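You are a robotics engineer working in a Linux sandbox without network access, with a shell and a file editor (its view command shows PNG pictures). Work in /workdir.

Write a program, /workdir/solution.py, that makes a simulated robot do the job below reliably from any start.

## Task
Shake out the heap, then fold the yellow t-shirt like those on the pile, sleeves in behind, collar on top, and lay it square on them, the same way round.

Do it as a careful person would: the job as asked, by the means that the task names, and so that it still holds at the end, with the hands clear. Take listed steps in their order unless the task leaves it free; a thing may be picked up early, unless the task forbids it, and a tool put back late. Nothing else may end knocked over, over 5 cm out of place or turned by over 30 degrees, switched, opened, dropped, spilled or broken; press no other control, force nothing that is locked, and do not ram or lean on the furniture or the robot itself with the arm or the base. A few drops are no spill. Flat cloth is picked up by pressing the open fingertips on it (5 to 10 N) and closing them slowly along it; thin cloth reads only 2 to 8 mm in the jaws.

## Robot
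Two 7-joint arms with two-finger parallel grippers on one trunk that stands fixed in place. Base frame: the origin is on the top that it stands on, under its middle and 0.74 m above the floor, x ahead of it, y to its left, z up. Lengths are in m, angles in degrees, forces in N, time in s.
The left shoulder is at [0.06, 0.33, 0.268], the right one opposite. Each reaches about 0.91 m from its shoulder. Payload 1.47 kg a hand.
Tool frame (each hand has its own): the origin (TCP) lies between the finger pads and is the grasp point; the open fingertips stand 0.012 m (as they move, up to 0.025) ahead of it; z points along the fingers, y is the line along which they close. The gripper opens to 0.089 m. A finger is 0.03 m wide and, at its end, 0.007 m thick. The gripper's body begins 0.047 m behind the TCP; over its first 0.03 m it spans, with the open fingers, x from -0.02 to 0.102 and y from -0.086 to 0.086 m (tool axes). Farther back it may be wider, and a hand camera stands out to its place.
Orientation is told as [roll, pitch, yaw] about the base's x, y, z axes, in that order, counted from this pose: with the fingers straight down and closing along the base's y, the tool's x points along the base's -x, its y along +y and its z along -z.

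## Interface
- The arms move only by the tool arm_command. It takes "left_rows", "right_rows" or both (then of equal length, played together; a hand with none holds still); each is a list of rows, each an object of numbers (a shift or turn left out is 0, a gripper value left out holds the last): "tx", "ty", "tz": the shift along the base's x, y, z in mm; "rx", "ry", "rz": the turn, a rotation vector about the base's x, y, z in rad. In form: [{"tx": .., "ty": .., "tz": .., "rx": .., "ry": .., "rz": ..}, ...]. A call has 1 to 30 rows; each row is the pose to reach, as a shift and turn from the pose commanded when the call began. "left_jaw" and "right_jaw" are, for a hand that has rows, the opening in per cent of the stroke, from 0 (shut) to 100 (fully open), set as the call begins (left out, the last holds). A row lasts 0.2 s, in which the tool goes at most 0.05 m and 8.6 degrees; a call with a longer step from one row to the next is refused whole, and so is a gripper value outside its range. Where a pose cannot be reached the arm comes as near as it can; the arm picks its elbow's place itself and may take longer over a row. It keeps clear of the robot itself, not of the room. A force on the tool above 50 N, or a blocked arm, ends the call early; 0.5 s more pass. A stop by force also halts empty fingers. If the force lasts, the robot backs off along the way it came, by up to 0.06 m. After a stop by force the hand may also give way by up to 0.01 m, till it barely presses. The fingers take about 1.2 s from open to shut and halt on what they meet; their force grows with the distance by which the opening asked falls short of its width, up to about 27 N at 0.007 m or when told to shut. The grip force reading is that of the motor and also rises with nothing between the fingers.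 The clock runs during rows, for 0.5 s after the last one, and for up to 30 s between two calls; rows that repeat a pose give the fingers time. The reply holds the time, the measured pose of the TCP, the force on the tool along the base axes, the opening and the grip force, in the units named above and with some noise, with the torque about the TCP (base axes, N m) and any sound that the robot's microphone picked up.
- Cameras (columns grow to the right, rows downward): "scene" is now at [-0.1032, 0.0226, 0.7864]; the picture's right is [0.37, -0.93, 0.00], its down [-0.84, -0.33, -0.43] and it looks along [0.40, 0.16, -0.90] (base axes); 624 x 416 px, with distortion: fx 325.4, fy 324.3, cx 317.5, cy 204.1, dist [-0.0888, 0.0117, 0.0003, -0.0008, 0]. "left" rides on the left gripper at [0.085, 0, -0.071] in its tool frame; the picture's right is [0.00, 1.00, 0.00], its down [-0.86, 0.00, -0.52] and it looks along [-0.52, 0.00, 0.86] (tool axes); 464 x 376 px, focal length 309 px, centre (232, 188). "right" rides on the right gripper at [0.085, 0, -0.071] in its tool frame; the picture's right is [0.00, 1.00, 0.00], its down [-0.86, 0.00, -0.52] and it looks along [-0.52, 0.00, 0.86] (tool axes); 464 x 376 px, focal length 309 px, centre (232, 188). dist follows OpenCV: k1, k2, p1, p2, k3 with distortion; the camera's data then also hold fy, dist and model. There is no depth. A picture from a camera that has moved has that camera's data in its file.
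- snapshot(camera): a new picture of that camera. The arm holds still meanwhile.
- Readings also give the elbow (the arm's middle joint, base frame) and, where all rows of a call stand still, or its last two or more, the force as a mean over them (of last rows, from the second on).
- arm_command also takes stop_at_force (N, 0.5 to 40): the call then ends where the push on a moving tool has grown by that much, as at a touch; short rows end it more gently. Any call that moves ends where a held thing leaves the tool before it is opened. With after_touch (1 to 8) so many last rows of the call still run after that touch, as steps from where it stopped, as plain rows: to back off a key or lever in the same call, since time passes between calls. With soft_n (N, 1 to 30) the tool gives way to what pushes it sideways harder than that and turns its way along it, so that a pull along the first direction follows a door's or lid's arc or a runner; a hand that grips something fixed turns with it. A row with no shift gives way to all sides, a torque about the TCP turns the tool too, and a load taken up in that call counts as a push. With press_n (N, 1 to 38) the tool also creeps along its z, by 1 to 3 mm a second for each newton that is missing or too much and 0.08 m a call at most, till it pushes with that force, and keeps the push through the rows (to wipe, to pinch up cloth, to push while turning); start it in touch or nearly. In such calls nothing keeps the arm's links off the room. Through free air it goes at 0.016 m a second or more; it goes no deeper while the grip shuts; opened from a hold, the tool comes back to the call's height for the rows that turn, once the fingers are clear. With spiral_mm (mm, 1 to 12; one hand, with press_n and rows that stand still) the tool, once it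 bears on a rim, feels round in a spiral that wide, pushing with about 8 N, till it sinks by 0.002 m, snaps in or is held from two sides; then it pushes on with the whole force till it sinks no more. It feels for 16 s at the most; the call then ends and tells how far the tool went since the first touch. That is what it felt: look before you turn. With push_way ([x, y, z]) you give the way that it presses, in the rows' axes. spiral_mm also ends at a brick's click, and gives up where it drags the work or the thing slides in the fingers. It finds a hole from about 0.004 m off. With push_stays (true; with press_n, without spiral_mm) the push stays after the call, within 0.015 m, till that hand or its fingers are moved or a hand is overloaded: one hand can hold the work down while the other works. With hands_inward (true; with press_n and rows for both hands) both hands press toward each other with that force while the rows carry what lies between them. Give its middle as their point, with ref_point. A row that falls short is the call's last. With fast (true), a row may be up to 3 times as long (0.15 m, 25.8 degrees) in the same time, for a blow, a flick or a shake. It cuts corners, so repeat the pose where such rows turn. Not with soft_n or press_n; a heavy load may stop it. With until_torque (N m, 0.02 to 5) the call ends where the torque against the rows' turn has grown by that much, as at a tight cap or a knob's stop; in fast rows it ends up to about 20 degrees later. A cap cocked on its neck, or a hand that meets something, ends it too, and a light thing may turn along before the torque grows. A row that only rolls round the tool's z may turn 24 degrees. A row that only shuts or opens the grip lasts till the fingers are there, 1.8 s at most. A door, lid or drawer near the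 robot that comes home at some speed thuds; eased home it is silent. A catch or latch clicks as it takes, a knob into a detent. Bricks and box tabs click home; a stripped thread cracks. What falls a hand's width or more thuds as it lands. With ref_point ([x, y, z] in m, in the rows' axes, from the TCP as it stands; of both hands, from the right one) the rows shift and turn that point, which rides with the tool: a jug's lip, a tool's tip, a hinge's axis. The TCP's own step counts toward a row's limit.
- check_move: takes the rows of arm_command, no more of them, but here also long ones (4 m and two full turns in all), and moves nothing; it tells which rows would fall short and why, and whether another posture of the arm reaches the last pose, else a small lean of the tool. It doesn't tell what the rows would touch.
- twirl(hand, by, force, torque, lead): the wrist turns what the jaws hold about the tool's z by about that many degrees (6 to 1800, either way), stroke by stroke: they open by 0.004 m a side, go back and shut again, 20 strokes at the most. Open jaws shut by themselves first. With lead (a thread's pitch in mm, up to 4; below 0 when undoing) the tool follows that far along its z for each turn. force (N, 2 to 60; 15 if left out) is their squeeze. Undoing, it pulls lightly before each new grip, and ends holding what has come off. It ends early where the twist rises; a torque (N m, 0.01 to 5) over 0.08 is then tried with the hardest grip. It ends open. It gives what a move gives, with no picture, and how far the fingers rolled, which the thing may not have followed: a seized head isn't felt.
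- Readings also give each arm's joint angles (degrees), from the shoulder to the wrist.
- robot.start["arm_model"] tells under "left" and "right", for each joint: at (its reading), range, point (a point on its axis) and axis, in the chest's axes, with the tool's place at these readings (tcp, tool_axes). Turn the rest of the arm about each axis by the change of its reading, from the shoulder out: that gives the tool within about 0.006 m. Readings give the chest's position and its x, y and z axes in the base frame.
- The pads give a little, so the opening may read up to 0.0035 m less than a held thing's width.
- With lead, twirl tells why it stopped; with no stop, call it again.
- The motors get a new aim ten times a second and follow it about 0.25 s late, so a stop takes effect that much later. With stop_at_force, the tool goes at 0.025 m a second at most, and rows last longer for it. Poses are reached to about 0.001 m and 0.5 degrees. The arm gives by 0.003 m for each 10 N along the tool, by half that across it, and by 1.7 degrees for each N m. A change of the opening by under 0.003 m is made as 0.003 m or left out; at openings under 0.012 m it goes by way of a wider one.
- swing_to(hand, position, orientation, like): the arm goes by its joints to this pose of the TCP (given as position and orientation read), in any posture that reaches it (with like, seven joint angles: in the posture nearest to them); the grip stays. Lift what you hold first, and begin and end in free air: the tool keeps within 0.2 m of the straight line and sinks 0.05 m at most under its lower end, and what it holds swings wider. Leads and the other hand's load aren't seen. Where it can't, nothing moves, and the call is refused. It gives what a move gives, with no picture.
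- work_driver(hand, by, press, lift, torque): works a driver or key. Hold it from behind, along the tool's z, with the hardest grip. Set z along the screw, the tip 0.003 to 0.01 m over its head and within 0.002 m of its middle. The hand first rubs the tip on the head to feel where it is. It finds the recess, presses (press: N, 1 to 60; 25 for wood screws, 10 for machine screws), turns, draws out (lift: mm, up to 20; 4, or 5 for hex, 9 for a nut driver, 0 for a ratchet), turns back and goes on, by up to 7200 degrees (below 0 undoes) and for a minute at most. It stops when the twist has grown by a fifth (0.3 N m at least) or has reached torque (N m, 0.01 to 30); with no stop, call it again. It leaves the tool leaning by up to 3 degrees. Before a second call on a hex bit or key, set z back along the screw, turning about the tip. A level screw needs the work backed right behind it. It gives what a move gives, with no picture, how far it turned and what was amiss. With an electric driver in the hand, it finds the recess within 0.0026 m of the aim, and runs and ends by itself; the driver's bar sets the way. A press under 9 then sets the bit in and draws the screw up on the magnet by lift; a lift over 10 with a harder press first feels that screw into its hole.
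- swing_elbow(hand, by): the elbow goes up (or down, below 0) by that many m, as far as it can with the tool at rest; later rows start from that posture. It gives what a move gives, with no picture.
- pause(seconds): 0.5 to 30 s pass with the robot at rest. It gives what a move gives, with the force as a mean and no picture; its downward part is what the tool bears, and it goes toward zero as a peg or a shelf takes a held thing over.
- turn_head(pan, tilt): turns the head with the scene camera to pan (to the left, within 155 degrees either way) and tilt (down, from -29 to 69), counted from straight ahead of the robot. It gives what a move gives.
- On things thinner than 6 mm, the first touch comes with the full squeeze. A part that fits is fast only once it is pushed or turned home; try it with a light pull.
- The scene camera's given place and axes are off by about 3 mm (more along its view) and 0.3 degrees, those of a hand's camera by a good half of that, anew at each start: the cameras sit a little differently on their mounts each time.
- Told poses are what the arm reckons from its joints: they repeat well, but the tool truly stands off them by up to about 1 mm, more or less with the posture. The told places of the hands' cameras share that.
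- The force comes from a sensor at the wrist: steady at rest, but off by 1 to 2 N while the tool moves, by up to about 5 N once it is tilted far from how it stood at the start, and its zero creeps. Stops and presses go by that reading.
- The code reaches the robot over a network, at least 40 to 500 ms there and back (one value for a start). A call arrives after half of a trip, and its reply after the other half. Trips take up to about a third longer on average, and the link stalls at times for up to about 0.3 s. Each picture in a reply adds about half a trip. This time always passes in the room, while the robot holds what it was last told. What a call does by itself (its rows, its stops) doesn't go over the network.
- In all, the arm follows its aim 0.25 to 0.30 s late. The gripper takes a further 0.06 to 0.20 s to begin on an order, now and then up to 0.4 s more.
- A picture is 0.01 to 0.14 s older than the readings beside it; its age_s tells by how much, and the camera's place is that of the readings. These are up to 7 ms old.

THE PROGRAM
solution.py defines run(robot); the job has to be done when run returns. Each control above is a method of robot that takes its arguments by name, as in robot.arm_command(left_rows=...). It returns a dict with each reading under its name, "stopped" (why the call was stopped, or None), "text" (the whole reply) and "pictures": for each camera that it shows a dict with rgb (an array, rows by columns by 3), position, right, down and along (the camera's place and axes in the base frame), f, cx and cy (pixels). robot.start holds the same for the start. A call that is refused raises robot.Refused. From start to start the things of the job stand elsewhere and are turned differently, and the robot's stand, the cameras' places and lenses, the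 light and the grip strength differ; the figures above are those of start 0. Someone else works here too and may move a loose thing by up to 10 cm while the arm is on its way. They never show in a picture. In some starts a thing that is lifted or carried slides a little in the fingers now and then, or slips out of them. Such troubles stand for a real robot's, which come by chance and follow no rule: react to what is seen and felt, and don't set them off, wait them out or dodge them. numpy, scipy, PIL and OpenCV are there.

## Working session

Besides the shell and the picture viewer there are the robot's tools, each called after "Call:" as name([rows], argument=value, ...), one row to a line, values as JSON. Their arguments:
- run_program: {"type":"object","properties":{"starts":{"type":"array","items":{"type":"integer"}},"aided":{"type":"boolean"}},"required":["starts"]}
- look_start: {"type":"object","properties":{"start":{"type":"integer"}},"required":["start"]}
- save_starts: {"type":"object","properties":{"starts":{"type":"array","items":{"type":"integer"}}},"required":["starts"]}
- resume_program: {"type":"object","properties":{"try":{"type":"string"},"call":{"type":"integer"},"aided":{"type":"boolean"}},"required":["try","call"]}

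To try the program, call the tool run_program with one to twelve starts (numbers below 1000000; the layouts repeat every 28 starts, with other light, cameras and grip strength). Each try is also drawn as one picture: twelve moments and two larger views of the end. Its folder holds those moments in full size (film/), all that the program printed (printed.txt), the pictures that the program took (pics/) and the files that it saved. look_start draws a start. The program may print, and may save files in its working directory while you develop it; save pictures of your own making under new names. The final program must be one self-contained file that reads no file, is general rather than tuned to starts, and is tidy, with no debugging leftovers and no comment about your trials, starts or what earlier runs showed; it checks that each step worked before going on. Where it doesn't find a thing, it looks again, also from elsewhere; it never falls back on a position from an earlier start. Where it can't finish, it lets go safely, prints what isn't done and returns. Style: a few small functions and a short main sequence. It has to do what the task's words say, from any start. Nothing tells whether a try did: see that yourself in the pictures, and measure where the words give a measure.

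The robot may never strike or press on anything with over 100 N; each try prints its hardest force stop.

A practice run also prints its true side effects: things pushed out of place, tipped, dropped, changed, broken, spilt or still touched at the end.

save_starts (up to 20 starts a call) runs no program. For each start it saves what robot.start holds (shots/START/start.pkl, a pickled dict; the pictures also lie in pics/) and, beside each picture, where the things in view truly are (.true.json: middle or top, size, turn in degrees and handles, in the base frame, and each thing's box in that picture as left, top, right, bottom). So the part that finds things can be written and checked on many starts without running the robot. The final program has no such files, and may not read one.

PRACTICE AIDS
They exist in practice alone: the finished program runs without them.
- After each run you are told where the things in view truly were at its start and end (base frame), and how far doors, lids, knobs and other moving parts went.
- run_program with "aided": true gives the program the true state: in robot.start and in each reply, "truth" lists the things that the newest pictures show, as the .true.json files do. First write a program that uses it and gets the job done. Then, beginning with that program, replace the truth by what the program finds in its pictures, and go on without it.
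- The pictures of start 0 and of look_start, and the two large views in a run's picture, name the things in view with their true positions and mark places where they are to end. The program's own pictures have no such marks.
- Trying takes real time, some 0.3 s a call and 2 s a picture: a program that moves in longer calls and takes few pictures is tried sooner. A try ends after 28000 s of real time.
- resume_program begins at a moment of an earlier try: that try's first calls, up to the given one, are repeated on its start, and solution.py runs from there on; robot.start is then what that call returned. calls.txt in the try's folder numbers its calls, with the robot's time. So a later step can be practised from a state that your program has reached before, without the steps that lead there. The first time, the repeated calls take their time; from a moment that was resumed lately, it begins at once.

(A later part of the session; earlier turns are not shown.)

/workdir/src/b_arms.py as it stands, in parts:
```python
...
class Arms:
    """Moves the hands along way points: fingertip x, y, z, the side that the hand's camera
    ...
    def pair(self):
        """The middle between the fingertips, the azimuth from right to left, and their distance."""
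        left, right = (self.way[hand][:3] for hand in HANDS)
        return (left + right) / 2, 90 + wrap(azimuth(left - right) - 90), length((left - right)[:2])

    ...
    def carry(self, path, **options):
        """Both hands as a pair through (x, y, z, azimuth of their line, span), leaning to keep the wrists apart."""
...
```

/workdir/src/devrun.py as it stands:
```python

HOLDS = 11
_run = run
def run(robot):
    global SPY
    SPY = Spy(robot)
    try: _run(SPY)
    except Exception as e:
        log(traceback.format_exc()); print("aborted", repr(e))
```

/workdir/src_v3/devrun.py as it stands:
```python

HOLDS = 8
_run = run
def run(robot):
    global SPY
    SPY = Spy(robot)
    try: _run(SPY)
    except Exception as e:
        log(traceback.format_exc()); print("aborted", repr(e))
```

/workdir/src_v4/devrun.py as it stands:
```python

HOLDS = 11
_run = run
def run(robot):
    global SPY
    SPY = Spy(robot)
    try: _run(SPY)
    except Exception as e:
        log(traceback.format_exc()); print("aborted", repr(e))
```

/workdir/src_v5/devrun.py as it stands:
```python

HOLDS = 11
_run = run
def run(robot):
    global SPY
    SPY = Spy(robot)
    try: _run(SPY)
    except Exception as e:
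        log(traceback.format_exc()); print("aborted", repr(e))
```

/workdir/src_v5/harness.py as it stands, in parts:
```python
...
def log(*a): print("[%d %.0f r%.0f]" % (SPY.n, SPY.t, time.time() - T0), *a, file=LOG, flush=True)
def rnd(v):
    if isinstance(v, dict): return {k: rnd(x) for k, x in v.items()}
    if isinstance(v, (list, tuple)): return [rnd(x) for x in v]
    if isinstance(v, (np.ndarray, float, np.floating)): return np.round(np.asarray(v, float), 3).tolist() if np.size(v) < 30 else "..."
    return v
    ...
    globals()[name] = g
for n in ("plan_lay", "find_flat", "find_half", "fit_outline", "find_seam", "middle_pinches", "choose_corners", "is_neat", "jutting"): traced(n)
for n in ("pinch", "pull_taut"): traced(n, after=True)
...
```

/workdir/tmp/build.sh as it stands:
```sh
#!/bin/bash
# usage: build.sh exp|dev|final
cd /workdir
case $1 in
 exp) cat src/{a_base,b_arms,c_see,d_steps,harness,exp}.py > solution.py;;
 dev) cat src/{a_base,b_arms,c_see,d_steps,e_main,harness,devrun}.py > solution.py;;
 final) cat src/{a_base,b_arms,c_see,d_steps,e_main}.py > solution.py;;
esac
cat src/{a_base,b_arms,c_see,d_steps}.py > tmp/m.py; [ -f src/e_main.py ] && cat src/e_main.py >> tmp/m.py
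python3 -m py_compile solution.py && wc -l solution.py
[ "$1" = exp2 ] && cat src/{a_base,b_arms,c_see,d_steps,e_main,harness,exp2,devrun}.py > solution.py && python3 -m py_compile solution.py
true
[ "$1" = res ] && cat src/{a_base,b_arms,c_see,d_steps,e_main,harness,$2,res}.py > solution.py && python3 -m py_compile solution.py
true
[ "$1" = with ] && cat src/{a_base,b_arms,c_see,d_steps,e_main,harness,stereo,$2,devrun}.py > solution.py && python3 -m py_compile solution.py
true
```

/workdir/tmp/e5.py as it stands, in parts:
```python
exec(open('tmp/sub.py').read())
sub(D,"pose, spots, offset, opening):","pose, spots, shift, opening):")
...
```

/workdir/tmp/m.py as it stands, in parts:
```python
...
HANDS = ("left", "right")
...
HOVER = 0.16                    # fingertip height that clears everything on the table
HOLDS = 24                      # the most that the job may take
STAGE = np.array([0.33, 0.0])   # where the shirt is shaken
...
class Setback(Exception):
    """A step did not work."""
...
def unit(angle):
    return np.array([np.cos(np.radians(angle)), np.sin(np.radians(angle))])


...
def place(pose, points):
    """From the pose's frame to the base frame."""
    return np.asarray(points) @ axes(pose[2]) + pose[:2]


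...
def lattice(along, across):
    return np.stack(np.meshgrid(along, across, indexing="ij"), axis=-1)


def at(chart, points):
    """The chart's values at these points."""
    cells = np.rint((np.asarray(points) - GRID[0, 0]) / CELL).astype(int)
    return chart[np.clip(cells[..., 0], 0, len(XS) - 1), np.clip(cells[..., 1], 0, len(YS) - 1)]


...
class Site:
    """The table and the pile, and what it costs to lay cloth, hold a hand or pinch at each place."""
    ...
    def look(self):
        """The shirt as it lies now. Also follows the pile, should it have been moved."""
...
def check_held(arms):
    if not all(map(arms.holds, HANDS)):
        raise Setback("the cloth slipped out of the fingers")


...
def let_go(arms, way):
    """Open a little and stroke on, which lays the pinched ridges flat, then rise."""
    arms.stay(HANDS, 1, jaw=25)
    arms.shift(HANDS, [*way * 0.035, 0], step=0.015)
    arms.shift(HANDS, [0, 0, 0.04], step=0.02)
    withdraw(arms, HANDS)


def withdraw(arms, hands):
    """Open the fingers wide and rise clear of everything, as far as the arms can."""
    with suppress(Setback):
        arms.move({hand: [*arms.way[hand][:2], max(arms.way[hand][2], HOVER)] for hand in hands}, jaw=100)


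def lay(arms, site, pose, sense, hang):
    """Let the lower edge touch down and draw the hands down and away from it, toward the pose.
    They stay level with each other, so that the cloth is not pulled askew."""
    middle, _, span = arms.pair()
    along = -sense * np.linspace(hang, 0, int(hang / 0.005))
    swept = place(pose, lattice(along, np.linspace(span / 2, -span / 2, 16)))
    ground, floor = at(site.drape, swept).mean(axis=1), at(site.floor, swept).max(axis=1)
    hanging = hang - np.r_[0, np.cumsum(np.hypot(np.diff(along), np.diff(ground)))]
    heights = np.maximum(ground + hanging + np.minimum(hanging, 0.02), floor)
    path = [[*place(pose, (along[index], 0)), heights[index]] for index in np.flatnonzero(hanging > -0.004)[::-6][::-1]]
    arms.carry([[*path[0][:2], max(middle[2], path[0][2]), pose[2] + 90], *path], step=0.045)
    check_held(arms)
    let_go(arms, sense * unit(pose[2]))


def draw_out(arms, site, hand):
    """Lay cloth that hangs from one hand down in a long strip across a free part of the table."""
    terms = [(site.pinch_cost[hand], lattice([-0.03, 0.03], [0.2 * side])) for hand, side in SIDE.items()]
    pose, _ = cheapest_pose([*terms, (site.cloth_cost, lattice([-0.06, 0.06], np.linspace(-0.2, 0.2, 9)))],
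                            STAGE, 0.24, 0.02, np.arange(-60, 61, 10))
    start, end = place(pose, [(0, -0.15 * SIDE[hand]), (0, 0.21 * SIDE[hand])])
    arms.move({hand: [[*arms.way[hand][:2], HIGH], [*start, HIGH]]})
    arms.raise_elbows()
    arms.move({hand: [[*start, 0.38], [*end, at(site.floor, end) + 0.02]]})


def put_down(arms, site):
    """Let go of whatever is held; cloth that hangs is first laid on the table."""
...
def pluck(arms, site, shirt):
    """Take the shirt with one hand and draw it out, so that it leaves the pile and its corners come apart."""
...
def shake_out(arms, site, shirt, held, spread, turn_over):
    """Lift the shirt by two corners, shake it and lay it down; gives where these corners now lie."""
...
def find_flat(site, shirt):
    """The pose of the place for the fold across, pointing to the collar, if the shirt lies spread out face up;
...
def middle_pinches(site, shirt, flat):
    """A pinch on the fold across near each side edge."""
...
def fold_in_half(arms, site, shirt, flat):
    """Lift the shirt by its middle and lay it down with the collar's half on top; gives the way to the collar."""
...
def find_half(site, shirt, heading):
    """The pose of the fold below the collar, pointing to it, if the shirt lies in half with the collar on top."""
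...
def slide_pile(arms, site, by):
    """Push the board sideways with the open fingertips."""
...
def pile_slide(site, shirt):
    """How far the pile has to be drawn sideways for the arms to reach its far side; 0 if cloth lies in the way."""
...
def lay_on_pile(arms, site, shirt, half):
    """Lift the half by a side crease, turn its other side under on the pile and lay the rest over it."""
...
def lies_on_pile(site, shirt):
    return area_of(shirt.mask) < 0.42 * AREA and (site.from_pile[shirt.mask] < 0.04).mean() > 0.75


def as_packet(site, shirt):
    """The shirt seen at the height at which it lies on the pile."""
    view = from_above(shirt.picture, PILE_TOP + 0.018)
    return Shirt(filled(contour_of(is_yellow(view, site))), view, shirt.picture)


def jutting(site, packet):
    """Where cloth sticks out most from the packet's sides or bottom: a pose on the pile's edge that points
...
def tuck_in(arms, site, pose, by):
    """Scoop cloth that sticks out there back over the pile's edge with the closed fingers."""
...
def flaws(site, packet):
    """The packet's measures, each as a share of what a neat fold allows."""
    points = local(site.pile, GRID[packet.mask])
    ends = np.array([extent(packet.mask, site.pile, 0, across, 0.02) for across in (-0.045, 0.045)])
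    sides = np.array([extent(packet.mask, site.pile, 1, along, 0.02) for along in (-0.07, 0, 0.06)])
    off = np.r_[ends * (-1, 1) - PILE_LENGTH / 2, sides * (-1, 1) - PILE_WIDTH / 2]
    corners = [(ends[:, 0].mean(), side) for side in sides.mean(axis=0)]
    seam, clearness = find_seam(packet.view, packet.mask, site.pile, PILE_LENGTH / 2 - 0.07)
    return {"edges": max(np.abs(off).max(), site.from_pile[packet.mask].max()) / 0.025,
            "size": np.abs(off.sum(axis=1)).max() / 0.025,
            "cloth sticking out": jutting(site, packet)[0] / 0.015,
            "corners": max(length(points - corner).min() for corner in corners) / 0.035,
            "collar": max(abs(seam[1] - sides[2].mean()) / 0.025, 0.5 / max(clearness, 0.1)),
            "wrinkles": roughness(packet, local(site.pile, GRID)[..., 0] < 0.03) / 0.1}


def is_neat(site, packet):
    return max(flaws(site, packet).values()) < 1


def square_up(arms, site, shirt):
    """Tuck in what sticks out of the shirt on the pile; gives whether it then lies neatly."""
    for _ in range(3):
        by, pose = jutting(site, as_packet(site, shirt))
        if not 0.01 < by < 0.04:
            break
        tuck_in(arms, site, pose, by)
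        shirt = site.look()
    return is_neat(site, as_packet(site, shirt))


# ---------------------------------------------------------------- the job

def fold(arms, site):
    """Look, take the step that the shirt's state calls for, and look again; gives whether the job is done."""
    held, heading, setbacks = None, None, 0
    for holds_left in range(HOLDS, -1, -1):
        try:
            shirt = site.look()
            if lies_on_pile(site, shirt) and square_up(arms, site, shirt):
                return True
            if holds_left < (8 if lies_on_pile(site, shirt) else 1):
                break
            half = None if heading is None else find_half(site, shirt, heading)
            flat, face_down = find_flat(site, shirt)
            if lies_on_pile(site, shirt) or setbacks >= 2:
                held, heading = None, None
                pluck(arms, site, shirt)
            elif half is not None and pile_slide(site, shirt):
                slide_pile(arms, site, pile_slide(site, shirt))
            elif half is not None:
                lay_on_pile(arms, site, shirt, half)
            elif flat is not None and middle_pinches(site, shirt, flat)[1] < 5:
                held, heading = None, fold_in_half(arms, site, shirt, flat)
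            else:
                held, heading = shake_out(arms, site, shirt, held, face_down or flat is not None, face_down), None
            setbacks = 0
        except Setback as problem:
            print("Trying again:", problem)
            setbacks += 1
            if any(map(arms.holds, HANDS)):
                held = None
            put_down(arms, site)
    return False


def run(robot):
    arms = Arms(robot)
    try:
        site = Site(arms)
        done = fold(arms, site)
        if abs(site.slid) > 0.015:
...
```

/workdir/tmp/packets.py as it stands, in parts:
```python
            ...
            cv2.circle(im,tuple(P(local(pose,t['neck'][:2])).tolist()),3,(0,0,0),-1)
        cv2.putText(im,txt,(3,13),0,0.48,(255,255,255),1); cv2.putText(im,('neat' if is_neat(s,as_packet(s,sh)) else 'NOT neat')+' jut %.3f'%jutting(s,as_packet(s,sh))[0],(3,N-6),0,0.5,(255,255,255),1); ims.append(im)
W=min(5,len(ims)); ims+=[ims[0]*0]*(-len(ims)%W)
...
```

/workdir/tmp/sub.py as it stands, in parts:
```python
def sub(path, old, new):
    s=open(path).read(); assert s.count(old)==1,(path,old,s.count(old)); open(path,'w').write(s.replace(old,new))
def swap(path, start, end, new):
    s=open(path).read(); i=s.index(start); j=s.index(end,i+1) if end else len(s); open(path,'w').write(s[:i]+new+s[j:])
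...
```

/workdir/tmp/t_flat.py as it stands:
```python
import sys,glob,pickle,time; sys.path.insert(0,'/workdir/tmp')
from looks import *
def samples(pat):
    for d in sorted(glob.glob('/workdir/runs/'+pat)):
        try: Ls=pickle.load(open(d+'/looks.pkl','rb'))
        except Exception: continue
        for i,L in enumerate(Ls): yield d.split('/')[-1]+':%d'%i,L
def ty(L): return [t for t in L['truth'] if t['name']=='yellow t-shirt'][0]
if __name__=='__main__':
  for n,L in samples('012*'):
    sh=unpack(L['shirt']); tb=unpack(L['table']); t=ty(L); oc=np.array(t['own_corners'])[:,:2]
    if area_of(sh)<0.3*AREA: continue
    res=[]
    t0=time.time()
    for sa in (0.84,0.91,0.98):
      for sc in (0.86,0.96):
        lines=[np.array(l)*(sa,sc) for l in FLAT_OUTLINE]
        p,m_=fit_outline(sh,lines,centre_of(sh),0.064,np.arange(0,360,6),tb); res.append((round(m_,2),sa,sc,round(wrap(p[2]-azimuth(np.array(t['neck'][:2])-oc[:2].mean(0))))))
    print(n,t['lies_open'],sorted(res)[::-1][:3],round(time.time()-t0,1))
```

View /workdir/tmp/a.png

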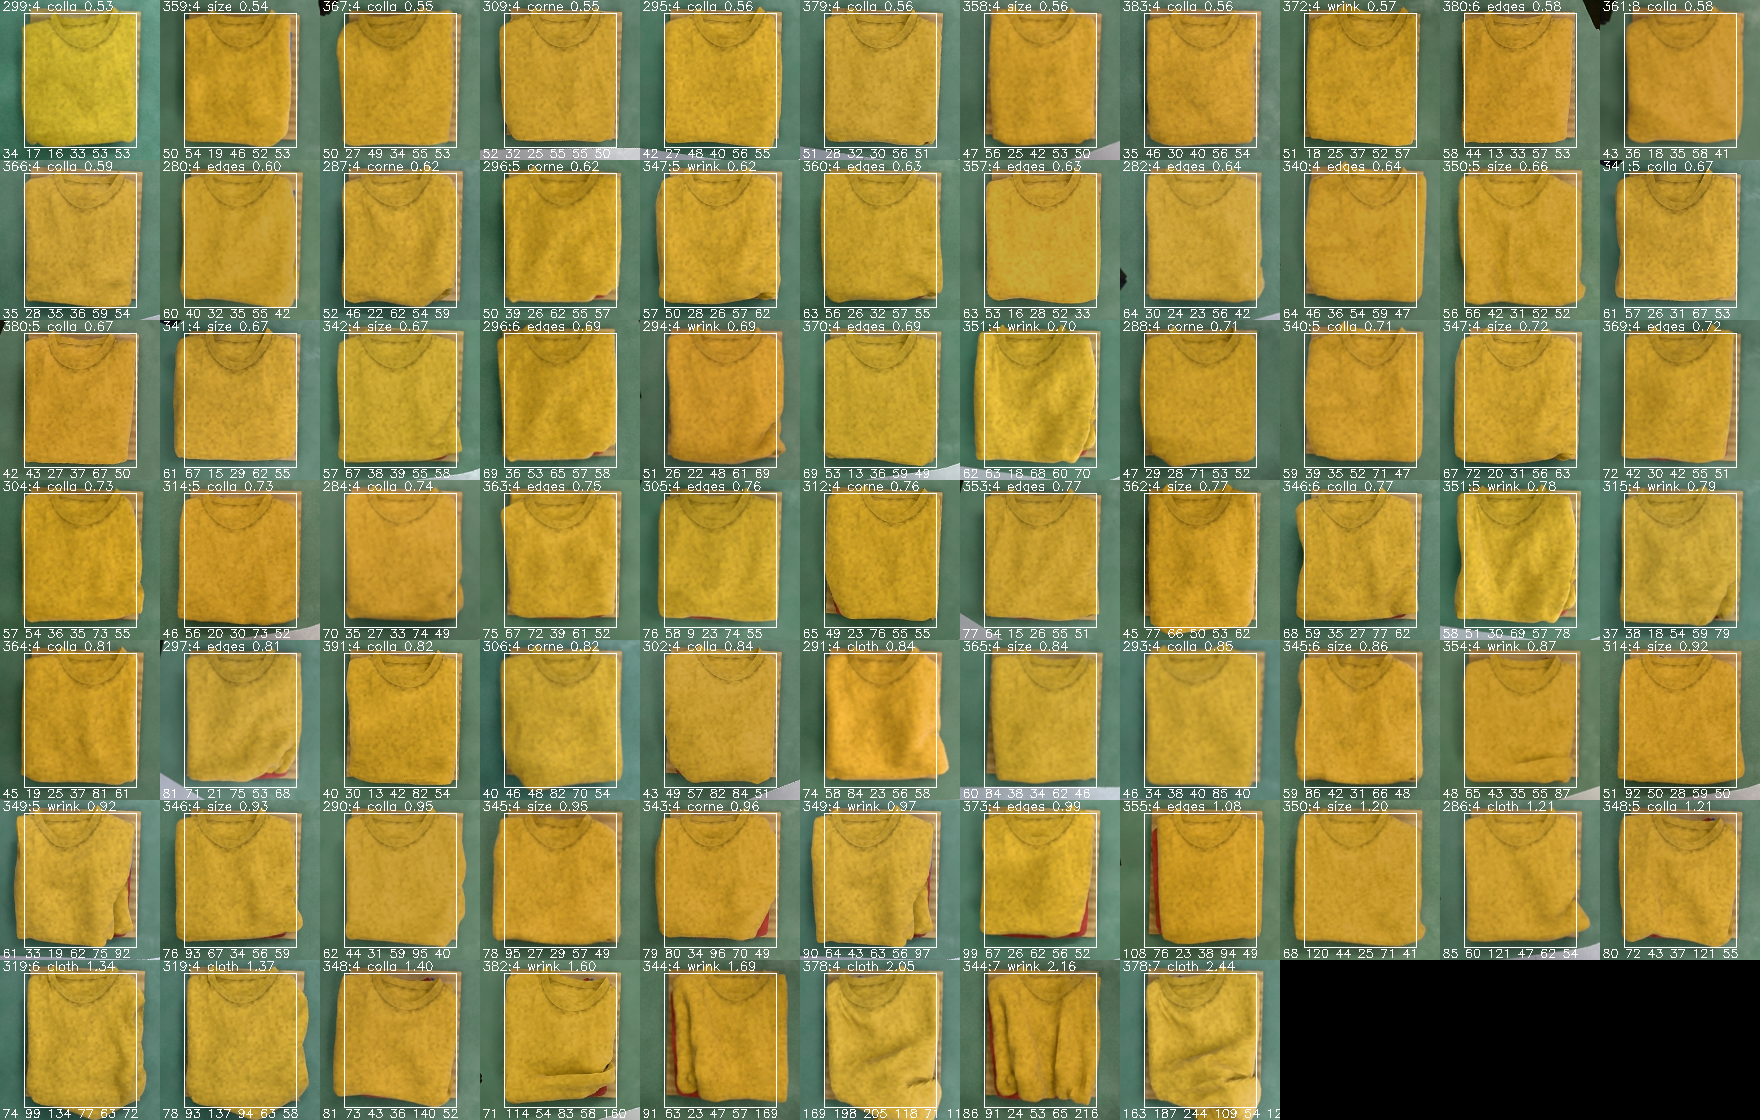

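```bash
cd /workdir && python3 - <<'EOF'
import glob,re,collections
for d in sorted(glob.glob('runs/03[0-5]_start*')):
    L=open(d+'/log.txt').read().splitlines(); lg=[l for l in L if 'before let_go' in l]
    if len(lg)<4: continue
    w=lambda l:[[float(x) for x in m.split(',')] for m in re.findall(r'[lr] \[([^\]]*)\]',l)]
    b=w(lg[2]); s=int(d[-3:])
    if b[0][2]>0.012 or s%28 in (6,14,18,21): print(s,s%28,b[0][:3],b[1][:3],[l for l in L if 'plan_lay' in l][2].split('->')[1])
EOF
sed -n 20,45p tmp/looks.py; cat tmp/t_plan.py | head -40
```

```text
299 19 [0.387, -0.051, 0.045] [0.224, -0.283, 0.01]  [[0.31, -0.17, -35.0], 1.0]
302 22 [0.42, -0.08, 0.035] [0.22, -0.28, 0.01]  [[0.32, -0.18, -45.0], 1.0]
306 26 [0.371, -0.054, 0.025] [0.209, -0.286, 0.01]  [[0.29, -0.17, -35.0], 1.0]
314 6 [0.512, 0.012, 0.01] [0.308, -0.192, 0.01]  [[0.41, -0.09, -45.0], 1.0]
326 18 [0.504, 0.022, 0.01] [0.316, -0.202, 0.01]  [[0.41, -0.09, -40.0], 1.0]
329 21 [0.486, -0.016, 0.01] [0.294, -0.244, 0.01]  [[0.39, -0.13, -40.0], 1.0]
342 6 [0.512, 0.002, 0.01] [0.308, -0.202, 0.01]  [[0.41, -0.1, -45.0], 1.0]
350 14 [0.505, 0.013, 0.01] [0.315, -0.213, 0.01]  [[0.41, -0.1, -40.0], 1.0]
354 18 [0.515, 0.015, 0.01] [0.305, -0.195, 0.01]  [[0.41, -0.09, -45.0], 1.0]
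355 19 [0.389, -0.048, 0.044] [0.223, -0.286, 0.01]  [[0.31, -0.17, -35.0], 1.0]
357 21 [0.481, -0.022, 0.01] [0.299, -0.238, 0.01]  [[0.39, -0.13, -40.0], 1.0]
358 22 [0.432, -0.088, 0.021] [0.228, -0.292, 0.01]  [[0.33, -0.19, -45.0], 1.0]
362 26 [0.384, -0.05, 0.034] [0.216, -0.29, 0.01]  [[0.3, -0.17, -35.0], 1.0]
365 1 [0.434, -0.058, 0.019] [0.246, -0.282, 0.01]  [[0.34, -0.17, -40.0], 1.0]
370 6 [0.496, 0.024, 0.01] [0.304, -0.204, 0.01]  [[0.4, -0.09, -40.0], 1.0]
378 14 [0.501, 0.019, 0.01] [0.319, -0.199, 0.01]  [[0.41, -0.09, -40.0], 1.0]
382 18 [0.526, 0.016, 0.01] [0.314, -0.196, 0.01]  [[0.42, -0.09, -45.0], 1.0]
383 19 [0.379, -0.049, 0.056] [0.213, -0.285, 0.01]  [[0.3, -0.17, -35.0], 1.0]
    if contour:
        m=at(sh,pts).astype(np.uint8); cv2.drawContours(im,cv2.findContours(m,cv2.RETR_EXTERNAL,cv2.CHAIN_APPROX_NONE)[0],-1,(255,255,255),1)
    txt=name
    for t in L['truth'] or []:
        if t['name']=='yellow t-shirt':
            for i,p in enumerate(t['own_corners']): cv2.circle(im,P(p),3,[(255,0,0),(255,160,0),(0,0,255),(160,0,255)][i],-1)
            cv2.circle(im,P(t['neck']),3,(0,0,0),-1); txt+=' o%.2f'%t['lies_open']
    txt+=' a%.2f'%(area_of(sh)/AREA)
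    for h,p in (L['pinches'] or {}).items(): cv2.line(im,P(p[:2]-unit(p[2])*0.022),P(p[:2]+unit(p[2])*0.022),(255,255,0) if h=='left' else (255,0,255),2)
    cv2.putText(im,txt,(3,12),0,0.42,(255,255,255),1)
    return im
if __name__=='__main__':
    rows=[]
    for d in sys.argv[1:]:
        try: Ls=pickle.load(open(d+'/looks.pkl','rb'))
        except Exception: continue
        rows.append([tile(L,d.split('/')[-1][-11:]+':%d'%i) for i,L in enumerate(Ls)])
    w=min(max(map(len,rows)),7); out=[]
    for r in rows:
        for i in range(0,len(r),w):
            part=r[i:i+w]; out.append(np.hstack(part+[r[0]*0]*(w-len(part))))
    cv2.imwrite('/workdir/tmp/a.png',np.vstack(out))
import sys,json,time; sys.path.insert(0,'/workdir/tmp')
from m import *
import m, draw_lay as D
def site_of(k):
    l=D.L[str(k)]; s=Site.__new__(Site); T=D.table(l)
    s.table=cv2.fillPoly(np.zeros(GRID.shape[:2],np.uint8),[np.rint((T-GRID[0,0])/CELL).astype(np.int32)[:,::-1]],1)>0
    s.pile=np.array([*l['pile'][:2],l['pile'][2]+90]); s.draw_charts(); return s
if __name__=='__main__':
  for which in (0,1,2):
    ims=[]
    for k in (0,1,2,4,6,10,11,13,15,19,22,24,25,26):
        s=site_of(k); im=D.base(k); first=collar_hand(s)
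        nc=lambda a:0; care=False
        if which==0: span,hang,opts=0.41,0.26,[(e,[lattice([0.235],[0.11,0.19])*(-e,q) for q in (1,-1)]) for e in (1,-1)]
        if which==1: span,hang,opts=0.29,0.40,[(1,[(-0.165,0.125),(-0.165,-0.125)])]
        if which==2: span,hang,care,opts,nc=0.29,0.215,True,[(1,-(crease_spots(e,first)-(0.03,0))) for e in crease_sides(s)],lambda angle:(wrap(angle+90+90*SIDE[first]-90)/85)**6
        pose,sense=plan_lay(s,span,hang,opts,care,nc)
        opts=[(o[0],[np.reshape(q,(-1,2))[-1] for q in o[1]]) for o in opts]; nxt=min([o[1] for o in opts if o[0]==sense],key=lambda o:sum(at(s.pinch_cost[h],place(pose,q)) for h,q in zip(HANDS,o))); nx=lambda e:dict(zip(HANDS,nxt))
        cv2.polylines(im,[D.px(place(pose,[(0,.16),(0,-.16),(-sense*hang,-.16),(-sense*hang,.16)]))],True,(0,220,250),2)
        for h in HANDS:
            col=(255,0,0) if h=='left' else (255,0,255)
            cv2.line(im,*[tuple(p) for p in D.px(place(pose,[(0,SIDE[h]*span/2),(-sense*hang,SIDE[h]*span/2)])).tolist()],col,1)
            cv2.circle(im,tuple(D.px(place(pose,nx(sense)[h]))[0].tolist()),4,col,-1)
        cv2.putText(im,'%d %d %s %.2f'%(pose[2],sense,first[0],sum(at(s.pinch_cost[h],place(pose,nx(sense)[h])) for h in HANDS)),(170,35),0,0.5,(0,0,0),1)
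        ims.append(im[20:230,40:310])
    cv2.imwrite('/workdir/tmp/p%d.png'%which,np.vstack([np.hstack(ims[i:i+7]) for i in range(0,14,7)]))
  cv2.imwrite('/workdir/tmp/a.png',np.vstack([cv2.imread('/workdir/tmp/p%d.png'%w) for w in (0,1,2)]))
```

```bash
cd /workdir && cat > tmp/e6.py <<'EOF'
exec(open('tmp/sub.py').read())
swap(D,'def lay(arms','def draw_out(','''def lay(arms, site, pose, sense, hang):
    """Let the lower edge touch down and draw the hands down and away from it, toward the pose.
    They clear the pile and stay level with each other, so that the cloth is not pulled askew."""
    middle, _, span = arms.pair()
    along, way = -sense * np.linspace(hang, 0, int(hang / 0.005)), sense * unit(pose[2])
    swept = place(pose, lattice(along, np.linspace(span / 2, -span / 2, 16)))
    ground = at(site.drape, swept).mean(axis=1)
    room = at(site.from_pile, np.hstack([swept, swept + 0.02 * way])).min(axis=1)
    hanging = hang - np.r_[0, np.cumsum(np.hypot(np.diff(along), np.diff(ground)))]
    heights = np.maximum(ground + hanging + np.minimum(hanging, 0.02), np.interp(room, (0.028, 0.045), (0.07, 0.01)))
    path = [[*place(pose, (along[step], 0)), heights[step]] for step in np.flatnonzero(hanging > -0.004)[::-6][::-1]]
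    arms.carry([[*path[0][:2], max(middle[2], path[0][2]), pose[2] + 90], *path], step=0.045)
    check_held(arms)
    let_go(arms, way)


''')
sub(D,'0.5 / max(clearness, 0.1)','0.4 / max(clearness, 0.1)')
swap(D,'def is_neat(','def square_up(','')
swap(D,'def square_up(',None,'''def square_up(arms, site, shirt):
    """Tuck in what sticks out of the shirt on the pile; gives the flaws that it then has."""
    for _ in range(3):
        by, pose = jutting(site, as_packet(site, shirt))
        if not 0.01 < by < 0.028:
            break
        tuck_in(arms, site, pose, by)
        shirt = site.look()
    return flaws(site, as_packet(site, shirt))
''')
open(E,'w').write('''

# ---------------------------------------------------------------- the job

def fold(arms, site):
    """Look, take the step that the shirt's state calls for, and look again. A packet that is only just
    neat is folded anew while there are holds to spare. Gives the flaws of the packet that is left."""
    held, heading, setbacks = None, None, 0
    for holds_left in range(HOLDS, -1, -1):
        try:
            shirt = site.look()
            if lies_on_pile(site, shirt):
                found = square_up(arms, site, shirt)
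                if holds_left < 9 or max(found.values()) < np.interp(holds_left, (9, HOLDS - 10), (1, 0.8)):
                    return found
            if not holds_left:
                break
            half = None if heading is None else find_half(site, shirt, heading)
            flat, face_down = find_flat(site, shirt)
            if lies_on_pile(site, shirt) or setbacks >= 2:
                held, heading = None, None
                pluck(arms, site, shirt)
            elif half is not None and pile_slide(site, shirt):
                slide_pile(arms, site, pile_slide(site, shirt))
            elif half is not None:
                lay_on_pile(arms, site, shirt, half)
            elif flat is not None and middle_pinches(site, shirt, flat)[1] < 5:
                held, heading = None, fold_in_half(arms, site, shirt, flat)
            else:
                held, heading = shake_out(arms, site, shirt, held, face_down or flat is not None, face_down), None
            setbacks = 0
        except Setback as problem:
            print("Trying again:", problem)
            setbacks += 1
            if any(map(arms.holds, HANDS)):
                held = None
            put_down(arms, site)
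    return None


def run(robot):
    arms = Arms(robot)
    try:
        site = Site(arms)
        found = fold(arms, site)
        if abs(site.slid) > 0.015:
            slide_pile(arms, site, -site.slid)
            found = found and flaws(site, as_packet(site, site.look()))
        if not found:
            raise Setback("the shirt could not be folded")
        if max(found.values()) > 1:
            raise Setback("the shirt lies on the pile, but not neatly: " + max(found, key=found.get))
        print("Done: the shirt lies folded on the pile.")
    except Setback as problem:
        withdraw(arms, HANDS)
        print("Not done:", problem)
''')
sub(H,'"is_neat", ','"flaws", ')
sub(A,'HOLDS = 24 ','HOLDS = 36 ')
s=open('tmp/packets.py').read()
s=s.replace("('neat' if is_neat(s,as_packet(s,sh)) else 'NOT neat')+' jut %.3f'%jutting(s,as_packet(s,sh))[0]","' '.join('%s%.0f'%(k[:4],v*100) for k,v in flaws(s,as_packet(s,sh)).items())").replace("(3,N-6),0,0.5","(3,N-6),0,0.45")
open('tmp/packets.py','w').write(s)
EOF
python3 tmp/e6.py
cat > src/exp8.py <<'EOF'
# force one redo: the first packet is always rejected
_sq = square_up; SEEN = []
def square_up(arms, site, shirt):
    r = _sq(arms, site, shirt); SEEN.append(r); log("SQUARE", rnd(r))
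    return dict(r, forced=2.0) if len(SEEN) == 1 else dict(forced=0.1)
EOF
sed -i 's/^HOLDS = 11/HOLDS = 18/' src/devrun.py; bash tmp/build.sh with exp8; python3 tmp/fake.py 0 | tail -3
```

```text
1120 solution.py
Not done: the shirt could not be folded
```

Call:
run_program(starts=[392,395,398,400,401,402,405,406,408,410,411,418], aided=true)

```text
start 392: the program ran to its end; ended at 866 s after 429 calls; force stops 0; side effects: none; picture: runs/036_start392/film.png
truly, at the start (base frame, m): yellow t-shirt middle [0.213, 0.093, 0.028], its own corners (two of the hem, then the upper outer ends) [[0.227, 0.029, 0.002], [0.291, 0.095, 0.002], [0.3, 0.135, 0.001], [0.162, 0.015, 0.001]], the middle of its top edge [0.184, 0.19, 0.002], 20% lying open; folded red t-shirt middle [0.451, 0.178, 0.039], turned 49.0 degrees; folded blue t-shirt middle [0.446, 0.191, 0.018], turned 46.0 degrees; bamboo board middle [0.449, 0.185, 0.004], turned 48.0 degrees
truly, at the end (base frame, m): yellow t-shirt middle [0.215, 0.406, 0.006], its own corners (two of the hem, then the upper outer ends) [[0.267, 0.357, 0.002], [0.224, 0.161, 0.002], [0.445, 0.381, 0.009], [0.014, 0.58, 0.004]], the middle of its top edge [0.272, 0.57, 0.002], 71% lying open
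Trying again: the hands cannot get to the cloth
Trying again: a move of the arms fell short
Trying again: the hands cannot get to the cloth
Trying again: the hands cannot get to the cloth
Trying again: the hands cannot get to the cloth
Trying again: the hands cannot get to the cloth
Not done: the shirt could not be folded

start 395: the program ran to its end; ended at 516 s after 266 calls; force stops 0; side effects: none; picture: runs/036_start395/film.png
truly, at the start (base frame, m): yellow t-shirt middle [0.437, -0.016, 0.028], its own corners (two of the hem, then the upper outer ends) [[0.5, -0.033, 0.002], [0.471, 0.054, 0.002], [0.44, 0.08, 0.001], [0.482, -0.098, 0.001]], the middle of its top edge [0.337, 0.003, 0.002], 20% lying open; folded red t-shirt middle [0.459, 0.33, 0.039], turned 109.0 degrees; folded blue t-shirt middle [0.446, 0.331, 0.018], turned 107.0 degrees; bamboo board middle [0.451, 0.331, 0.004], turned 108.0 degrees
truly, at the end (base frame, m): yellow t-shirt middle [0.472, 0.322, 0.06], its own corners (two of the hem, then the upper outer ends) [[0.407, 0.272, 0.052], [0.413, 0.307, 0.061], [0.447, 0.281, 0.051], [0.464, 0.23, 0.014]], the middle of its top edge [0.347, 0.298, 0.05], 32% lying open
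Trying again: the hands cannot get to the cloth
Done: the shirt lies folded on the pile.

start 398: the program ran to its end; ended at 971 s after 450 calls; force stops 0; side effects: none; picture: runs/036_start398/film.png
truly, at the start (base frame, m): yellow t-shirt middle [0.331, 0.049, 0.028], its own corners (two of the hem, then the upper outer ends) [[0.357, -0.011, 0.002], [0.407, 0.066, 0.002], [0.408, 0.107, 0.001], [0.296, -0.037, 0.001]], the middle of its top edge [0.284, 0.139, 0.002], 20% lying open; folded red t-shirt middle [0.569, 0.199, 0.039], turned 36.0 degrees; folded blue t-shirt middle [0.573, 0.216, 0.018], turned 34.0 degrees; bamboo board middle [0.568, 0.206, 0.004], turned 35.0 degrees
truly, at the end (base frame, m): yellow t-shirt middle [0.58, 0.187, 0.063], its own corners (two of the hem, then the upper outer ends) [[0.557, 0.236, 0.063], [0.569, 0.255, 0.057], [0.539, 0.177, 0.05], [0.55, 0.255, 0.063]], the middle of its top edge [0.51, 0.301, 0.051], 32% lying open
Done: the shirt lies folded on the pile.

start 400: the program ran to its end; ended at 1081 s after 445 calls; force stops 0; side effects: none; picture: runs/036_start400/film.png
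truly, at the start (base frame, m): yellow t-shirt middle [0.412, -0.04, 0.028], its own corners (two of the hem, then the upper outer ends) [[0.456, 0.008, 0.002], [0.365, 0.021, 0.002], [0.327, 0.006, 0.001], [0.505, -0.037, 0.001]], the middle of its top edge [0.349, -0.121, 0.002], 20% lying open; folded red t-shirt middle [0.248, 0.143, 0.039], turned 137.0 degrees; folded blue t-shirt middle [0.235, 0.14, 0.018], turned 134.0 degrees; bamboo board middle [0.241, 0.14, 0.004], turned 135.0 degrees
truly, at the end (base frame, m): yellow t-shirt middle [0.471, -0.156, 0.006], its own corners (two of the hem, then the upper outer ends) [[0.482, -0.356, 0.002], [0.644, -0.237, 0.024], [0.571, 0.046, 0.014], [0.216, -0.179, 0.004]], the middle of its top edge [0.39, 0.019, 0.002], 82% lying open
Trying again: the hands cannot get to the cloth
Trying again: the hands cannot get to the cloth
Trying again: a move of the arms fell short
Not done: the shirt could not be folded

start 401: the program ran to its end; ended at 519 s after 251 calls; force stops 0; side effects: none; picture: runs/036_start401/film.png
truly, at the start (base frame, m): yellow t-shirt middle [0.416, -0.006, 0.028], its own corners (two of the hem, then the upper outer ends) [[0.481, -0.016, 0.002], [0.442, 0.067, 0.002], [0.408, 0.09, 0.001], [0.47, -0.082, 0.001]], the middle of its top edge [0.315, 0.002, 0.002], 20% lying open; folded red t-shirt middle [0.521, 0.239, 0.039], turned 74.0 degrees; folded blue t-shirt middle [0.514, 0.25, 0.018], turned 72.0 degrees; bamboo board middle [0.515, 0.244, 0.004], turned 73.0 degrees
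truly, at the end (base frame, m): yellow t-shirt middle [0.517, 0.237, 0.06], its own corners (two of the hem, then the upper outer ends) [[0.427, 0.242, 0.06], [0.44, 0.299, 0.054], [0.452, 0.221, 0.051], [0.511, 0.288, 0.063]], the middle of its top edge [0.406, 0.26, 0.048], 29% lying open
Done: the shirt lies folded on the pile.

start 402: the program ran to its end; ended at 1107 s after 459 calls; force stops 0; side effects: none; picture: runs/036_start402/film.png
truly, at the start (base frame, m): yellow t-shirt middle [0.162, 0.069, 0.028], its own corners (two of the hem, then the upper outer ends) [[0.192, 0.011, 0.002], [0.236, 0.091, 0.002], [0.235, 0.132, 0.001], [0.132, -0.019, 0.001]], the middle of its top edge [0.109, 0.156, 0.002], 20% lying open; folded red t-shirt middle [0.487, 0.258, 0.039], turned 54.0 degrees; folded blue t-shirt middle [0.478, 0.268, 0.018], turned 51.0 degrees; bamboo board middle [0.484, 0.265, 0.004], turned 52.0 degrees
truly, at the end (base frame, m): yellow t-shirt middle [0.522, 0.243, 0.027], its own corners (two of the hem, then the upper outer ends) [[0.33, 0.272, 0.001], [0.471, 0.43, 0.002], [0.659, 0.338, 0.001], [0.502, 0.066, 0.027]], the middle of its top edge [0.618, 0.182, 0.024], 65% lying open
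Trying again: a move of the arms fell short
Trying again: the hands cannot get to the cloth
Not done: the shirt could not be folded

start 405: the program ran to its end; ended at 638 s after 308 calls; force stops 0; side effects: none; picture: runs/036_start405/film.png
truly, at the start (base frame, m): yellow t-shirt middle [0.161, 0.086, 0.028], its own corners (two of the hem, then the upper outer ends) [[0.182, 0.024, 0.002], [0.238, 0.097, 0.002], [0.243, 0.138, 0.001], [0.118, 0.004, 0.001]], the middle of its top edge [0.122, 0.181, 0.002], 21% lying open; folded red t-shirt middle [0.477, 0.183, 0.039], turned 46.0 degrees; folded blue t-shirt middle [0.475, 0.196, 0.018], turned 44.0 degrees; bamboo board middle [0.475, 0.19, 0.004], turned 45.0 degrees
truly, at the end (base frame, m): yellow t-shirt middle [0.481, 0.174, 0.062], its own corners (two of the hem, then the upper outer ends) [[0.434, 0.195, 0.07], [0.442, 0.259, 0.051], [0.432, 0.157, 0.05], [0.465, 0.225, 0.059]], the middle of its top edge [0.406, 0.27, 0.051], 29% lying open
Done: the shirt lies folded on the pile.

start 406: the program ran to its end; ended at 707 s after 324 calls; force stops 0; side effects: none; picture: runs/036_start406/film.png
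truly, at the start (base frame, m): yellow t-shirt middle [0.365, 0.04, 0.028], its own corners (two of the hem, then the upper outer ends) [[0.416, -0.001, 0.002], [0.424, 0.091, 0.002], [0.407, 0.128, 0.001], [0.373, -0.053, 0.001]], the middle of its top edge [0.281, 0.099, 0.002], 21% lying open; folded red t-shirt middle [0.597, 0.171, 0.039], turned 46.0 degrees; folded blue t-shirt middle [0.595, 0.184, 0.018], turned 43.0 degrees; bamboo board middle [0.595, 0.178, 0.004], turned 45.0 degrees
truly, at the end (base frame, m): yellow t-shirt middle [0.614, 0.167, 0.062], its own corners (two of the hem, then the upper outer ends) [[0.547, 0.189, 0.063], [0.582, 0.234, 0.058], [0.561, 0.153, 0.051], [0.602, 0.22, 0.059]], the middle of its top edge [0.531, 0.257, 0.051], 29% lying open
Done: the shirt lies folded on the pile.

start 408: the program ran to its end; ended at 1041 s after 454 calls; force stops 0; side effects: none; picture: runs/036_start408/film.png
truly, at the start (base frame, m): yellow t-shirt middle [0.48, 0.184, 0.028], its own corners (two of the hem, then the upper outer ends) [[0.545, 0.172, 0.002], [0.508, 0.256, 0.002], [0.475, 0.28, 0.001], [0.532, 0.106, 0.001]], the middle of its top edge [0.379, 0.194, 0.002], 20% lying open; folded red t-shirt middle [0.511, 0.462, 0.039], turned 93.0 degrees; folded blue t-shirt middle [0.498, 0.467, 0.018], turned 91.0 degrees; bamboo board middle [0.504, 0.465, 0.004], turned 92.0 degrees
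truly, at the end (base frame, m): yellow t-shirt middle [0.39, -0.002, 0.008], its own corners (two of the hem, then the upper outer ends) [[0.31, 0.151, 0.005], [0.188, 0.033, 0.002], [0.278, -0.204, 0.001], [0.508, 0.084, 0.017]], the middle of its top edge [0.526, -0.141, 0.002], 75% lying open
Not done: the shirt could not be folded

start 410: the program ran to its end; ended at 755 s after 370 calls; force stops 0; side effects: none; picture: runs/036_start410/film.png
truly, at the start (base frame, m): yellow t-shirt middle [0.305, 0.151, 0.028], its own corners (two of the hem, then the upper outer ends) [[0.344, 0.098, 0.002], [0.375, 0.185, 0.002], [0.367, 0.225, 0.001], [0.29, 0.058, 0.001]], the middle of its top edge [0.239, 0.228, 0.002], 20% lying open; folded red t-shirt middle [0.573, 0.233, 0.039], turned 27.0 degrees; folded blue t-shirt middle [0.575, 0.244, 0.018], turned 25.0 degrees; bamboo board middle [0.573, 0.24, 0.004], turned 26.0 degrees
truly, at the end (base frame, m): yellow t-shirt middle [0.596, 0.209, 0.059], its own corners (two of the hem, then the upper outer ends) [[0.651, 0.209, 0.058], [0.636, 0.129, 0.039], [0.54, 0.232, 0.052], [0.576, 0.271, 0.057]], the middle of its top edge [0.521, 0.336, 0.051], 34% lying open
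Done: the shirt lies folded on the pile.

start 411: the program ran to its end; ended at 756 s after 357 calls; force stops 0; side effects: none; picture: runs/036_start411/film.png
truly, at the start (base frame, m): yellow t-shirt middle [0.131, 0.019, 0.028], its own corners (two of the hem, then the upper outer ends) [[0.184, -0.021, 0.002], [0.189, 0.071, 0.002], [0.17, 0.107, 0.001], [0.143, -0.074, 0.001]], the middle of its top edge [0.046, 0.074, 0.002], 21% lying open; folded red t-shirt middle [0.361, 0.139, 0.039], turned 37.0 degrees; folded blue t-shirt middle [0.365, 0.156, 0.018], turned 35.0 degrees; bamboo board middle [0.359, 0.146, 0.004], turned 36.0 degrees
truly, at the end (base frame, m): yellow t-shirt middle [0.352, 0.156, 0.061], its own corners (two of the hem, then the upper outer ends) [[0.295, 0.188, 0.058], [0.324, 0.206, 0.054], [0.329, 0.222, 0.051], [0.352, 0.205, 0.051]], the middle of its top edge [0.265, 0.246, 0.045], 30% lying open
Trying again: the cloth slipped out of the fingers
Done: the shirt lies folded on the pile.

start 418: the program ran to its end; ended at 1043 s after 465 calls; force stops 0; side effects: none; picture: runs/036_start418/film.png
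truly, at the start (base frame, m): yellow t-shirt middle [0.214, -0.011, 0.028], its own corners (two of the hem, then the upper outer ends) [[0.243, -0.069, 0.002], [0.288, 0.011, 0.002], [0.288, 0.051, 0.003], [0.183, -0.099, 0.001]], the middle of its top edge [0.161, 0.077, 0.002], 21% lying open; folded red t-shirt middle [0.355, 0.147, 0.039], turned 51.0 degrees; folded blue t-shirt middle [0.347, 0.159, 0.018], turned 49.0 degrees; bamboo board middle [0.352, 0.154, 0.004], turned 50.0 degrees
truly, at the end (base frame, m): yellow t-shirt middle [0.353, 0.205, 0.025], its own corners (two of the hem, then the upper outer ends) [[0.375, -0.043, 0.002], [0.139, 0.087, 0.012], [0.301, 0.384, 0.023], [0.563, 0.191, 0.002]], the middle of its top edge [0.417, 0.37, 0.002], 75% lying open
Trying again: the fingers did not catch the cloth
Not done: the shirt could not be folded
```

```bash
cd /workdir; python3 tmp/packets.py '036*'; cp tmp/a.png tmp/b.png; cat tmp/seq.py
```

```text
"""seq.py PATTERN: per hold what was really taken (by the truth) and what came of it"""
import sys,re; sys.path.insert(0,'/workdir/tmp')
from t_flat import *
for pat in sys.argv[1:]:
  for d in sorted(glob.glob('/workdir/runs/'+pat)):
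    Ls=pickle.load(open(d+'/looks.pkl','rb')); txt=open(d+'/log.txt').read().split(' LOOK ')[1:]; out=[]
    for i,(L,T) in enumerate(zip(Ls,txt)):
        s='%d:a%.0f'%(i,100*area_of(unpack(L['shirt']))/AREA)
        if L['pinches'] and L['truth'] and 'choose_corners' in T:
            t=ty(L); C=np.array([*t['own_corners'],t['neck']])[:,:2]; nm=[]
            for h in HANDS:
                dd=length(C-L['pinches'][h][:2]); nm.append(['H0','H1','S0','S1','N'][dd.argmin()] if dd.min()<0.055 else '?')
            s+=' '+'+'.join(nm)
        elif L['pinches']: s+=' CREASE' if re.search(r'find_half -> \[',T) else ' MID' if 'choose_corners' not in T else ' pair'
        if re.search(r'choose_corners.*True',T): s+='(hem)'
        if re.search(r'find_flat -> \[None, (np.)?True',T): s+='(down)'
        g=re.search(r'after pull_taut l \[([^\]]*)\].*\| r \[([^\]]*)\]',T)
        if g and 'MID' not in s: s+=' %.2f'%length(np.subtract(*[list(map(float,g.group(k).split(',')[:2])) for k in (1,2)]))
        if 'SETBACK' in T: s+=' !'+re.search(r"SETBACK \('(.{18})",T).group(1)
        out.append(s)
    print(d.split('start')[-1],' | '.join(out))
```

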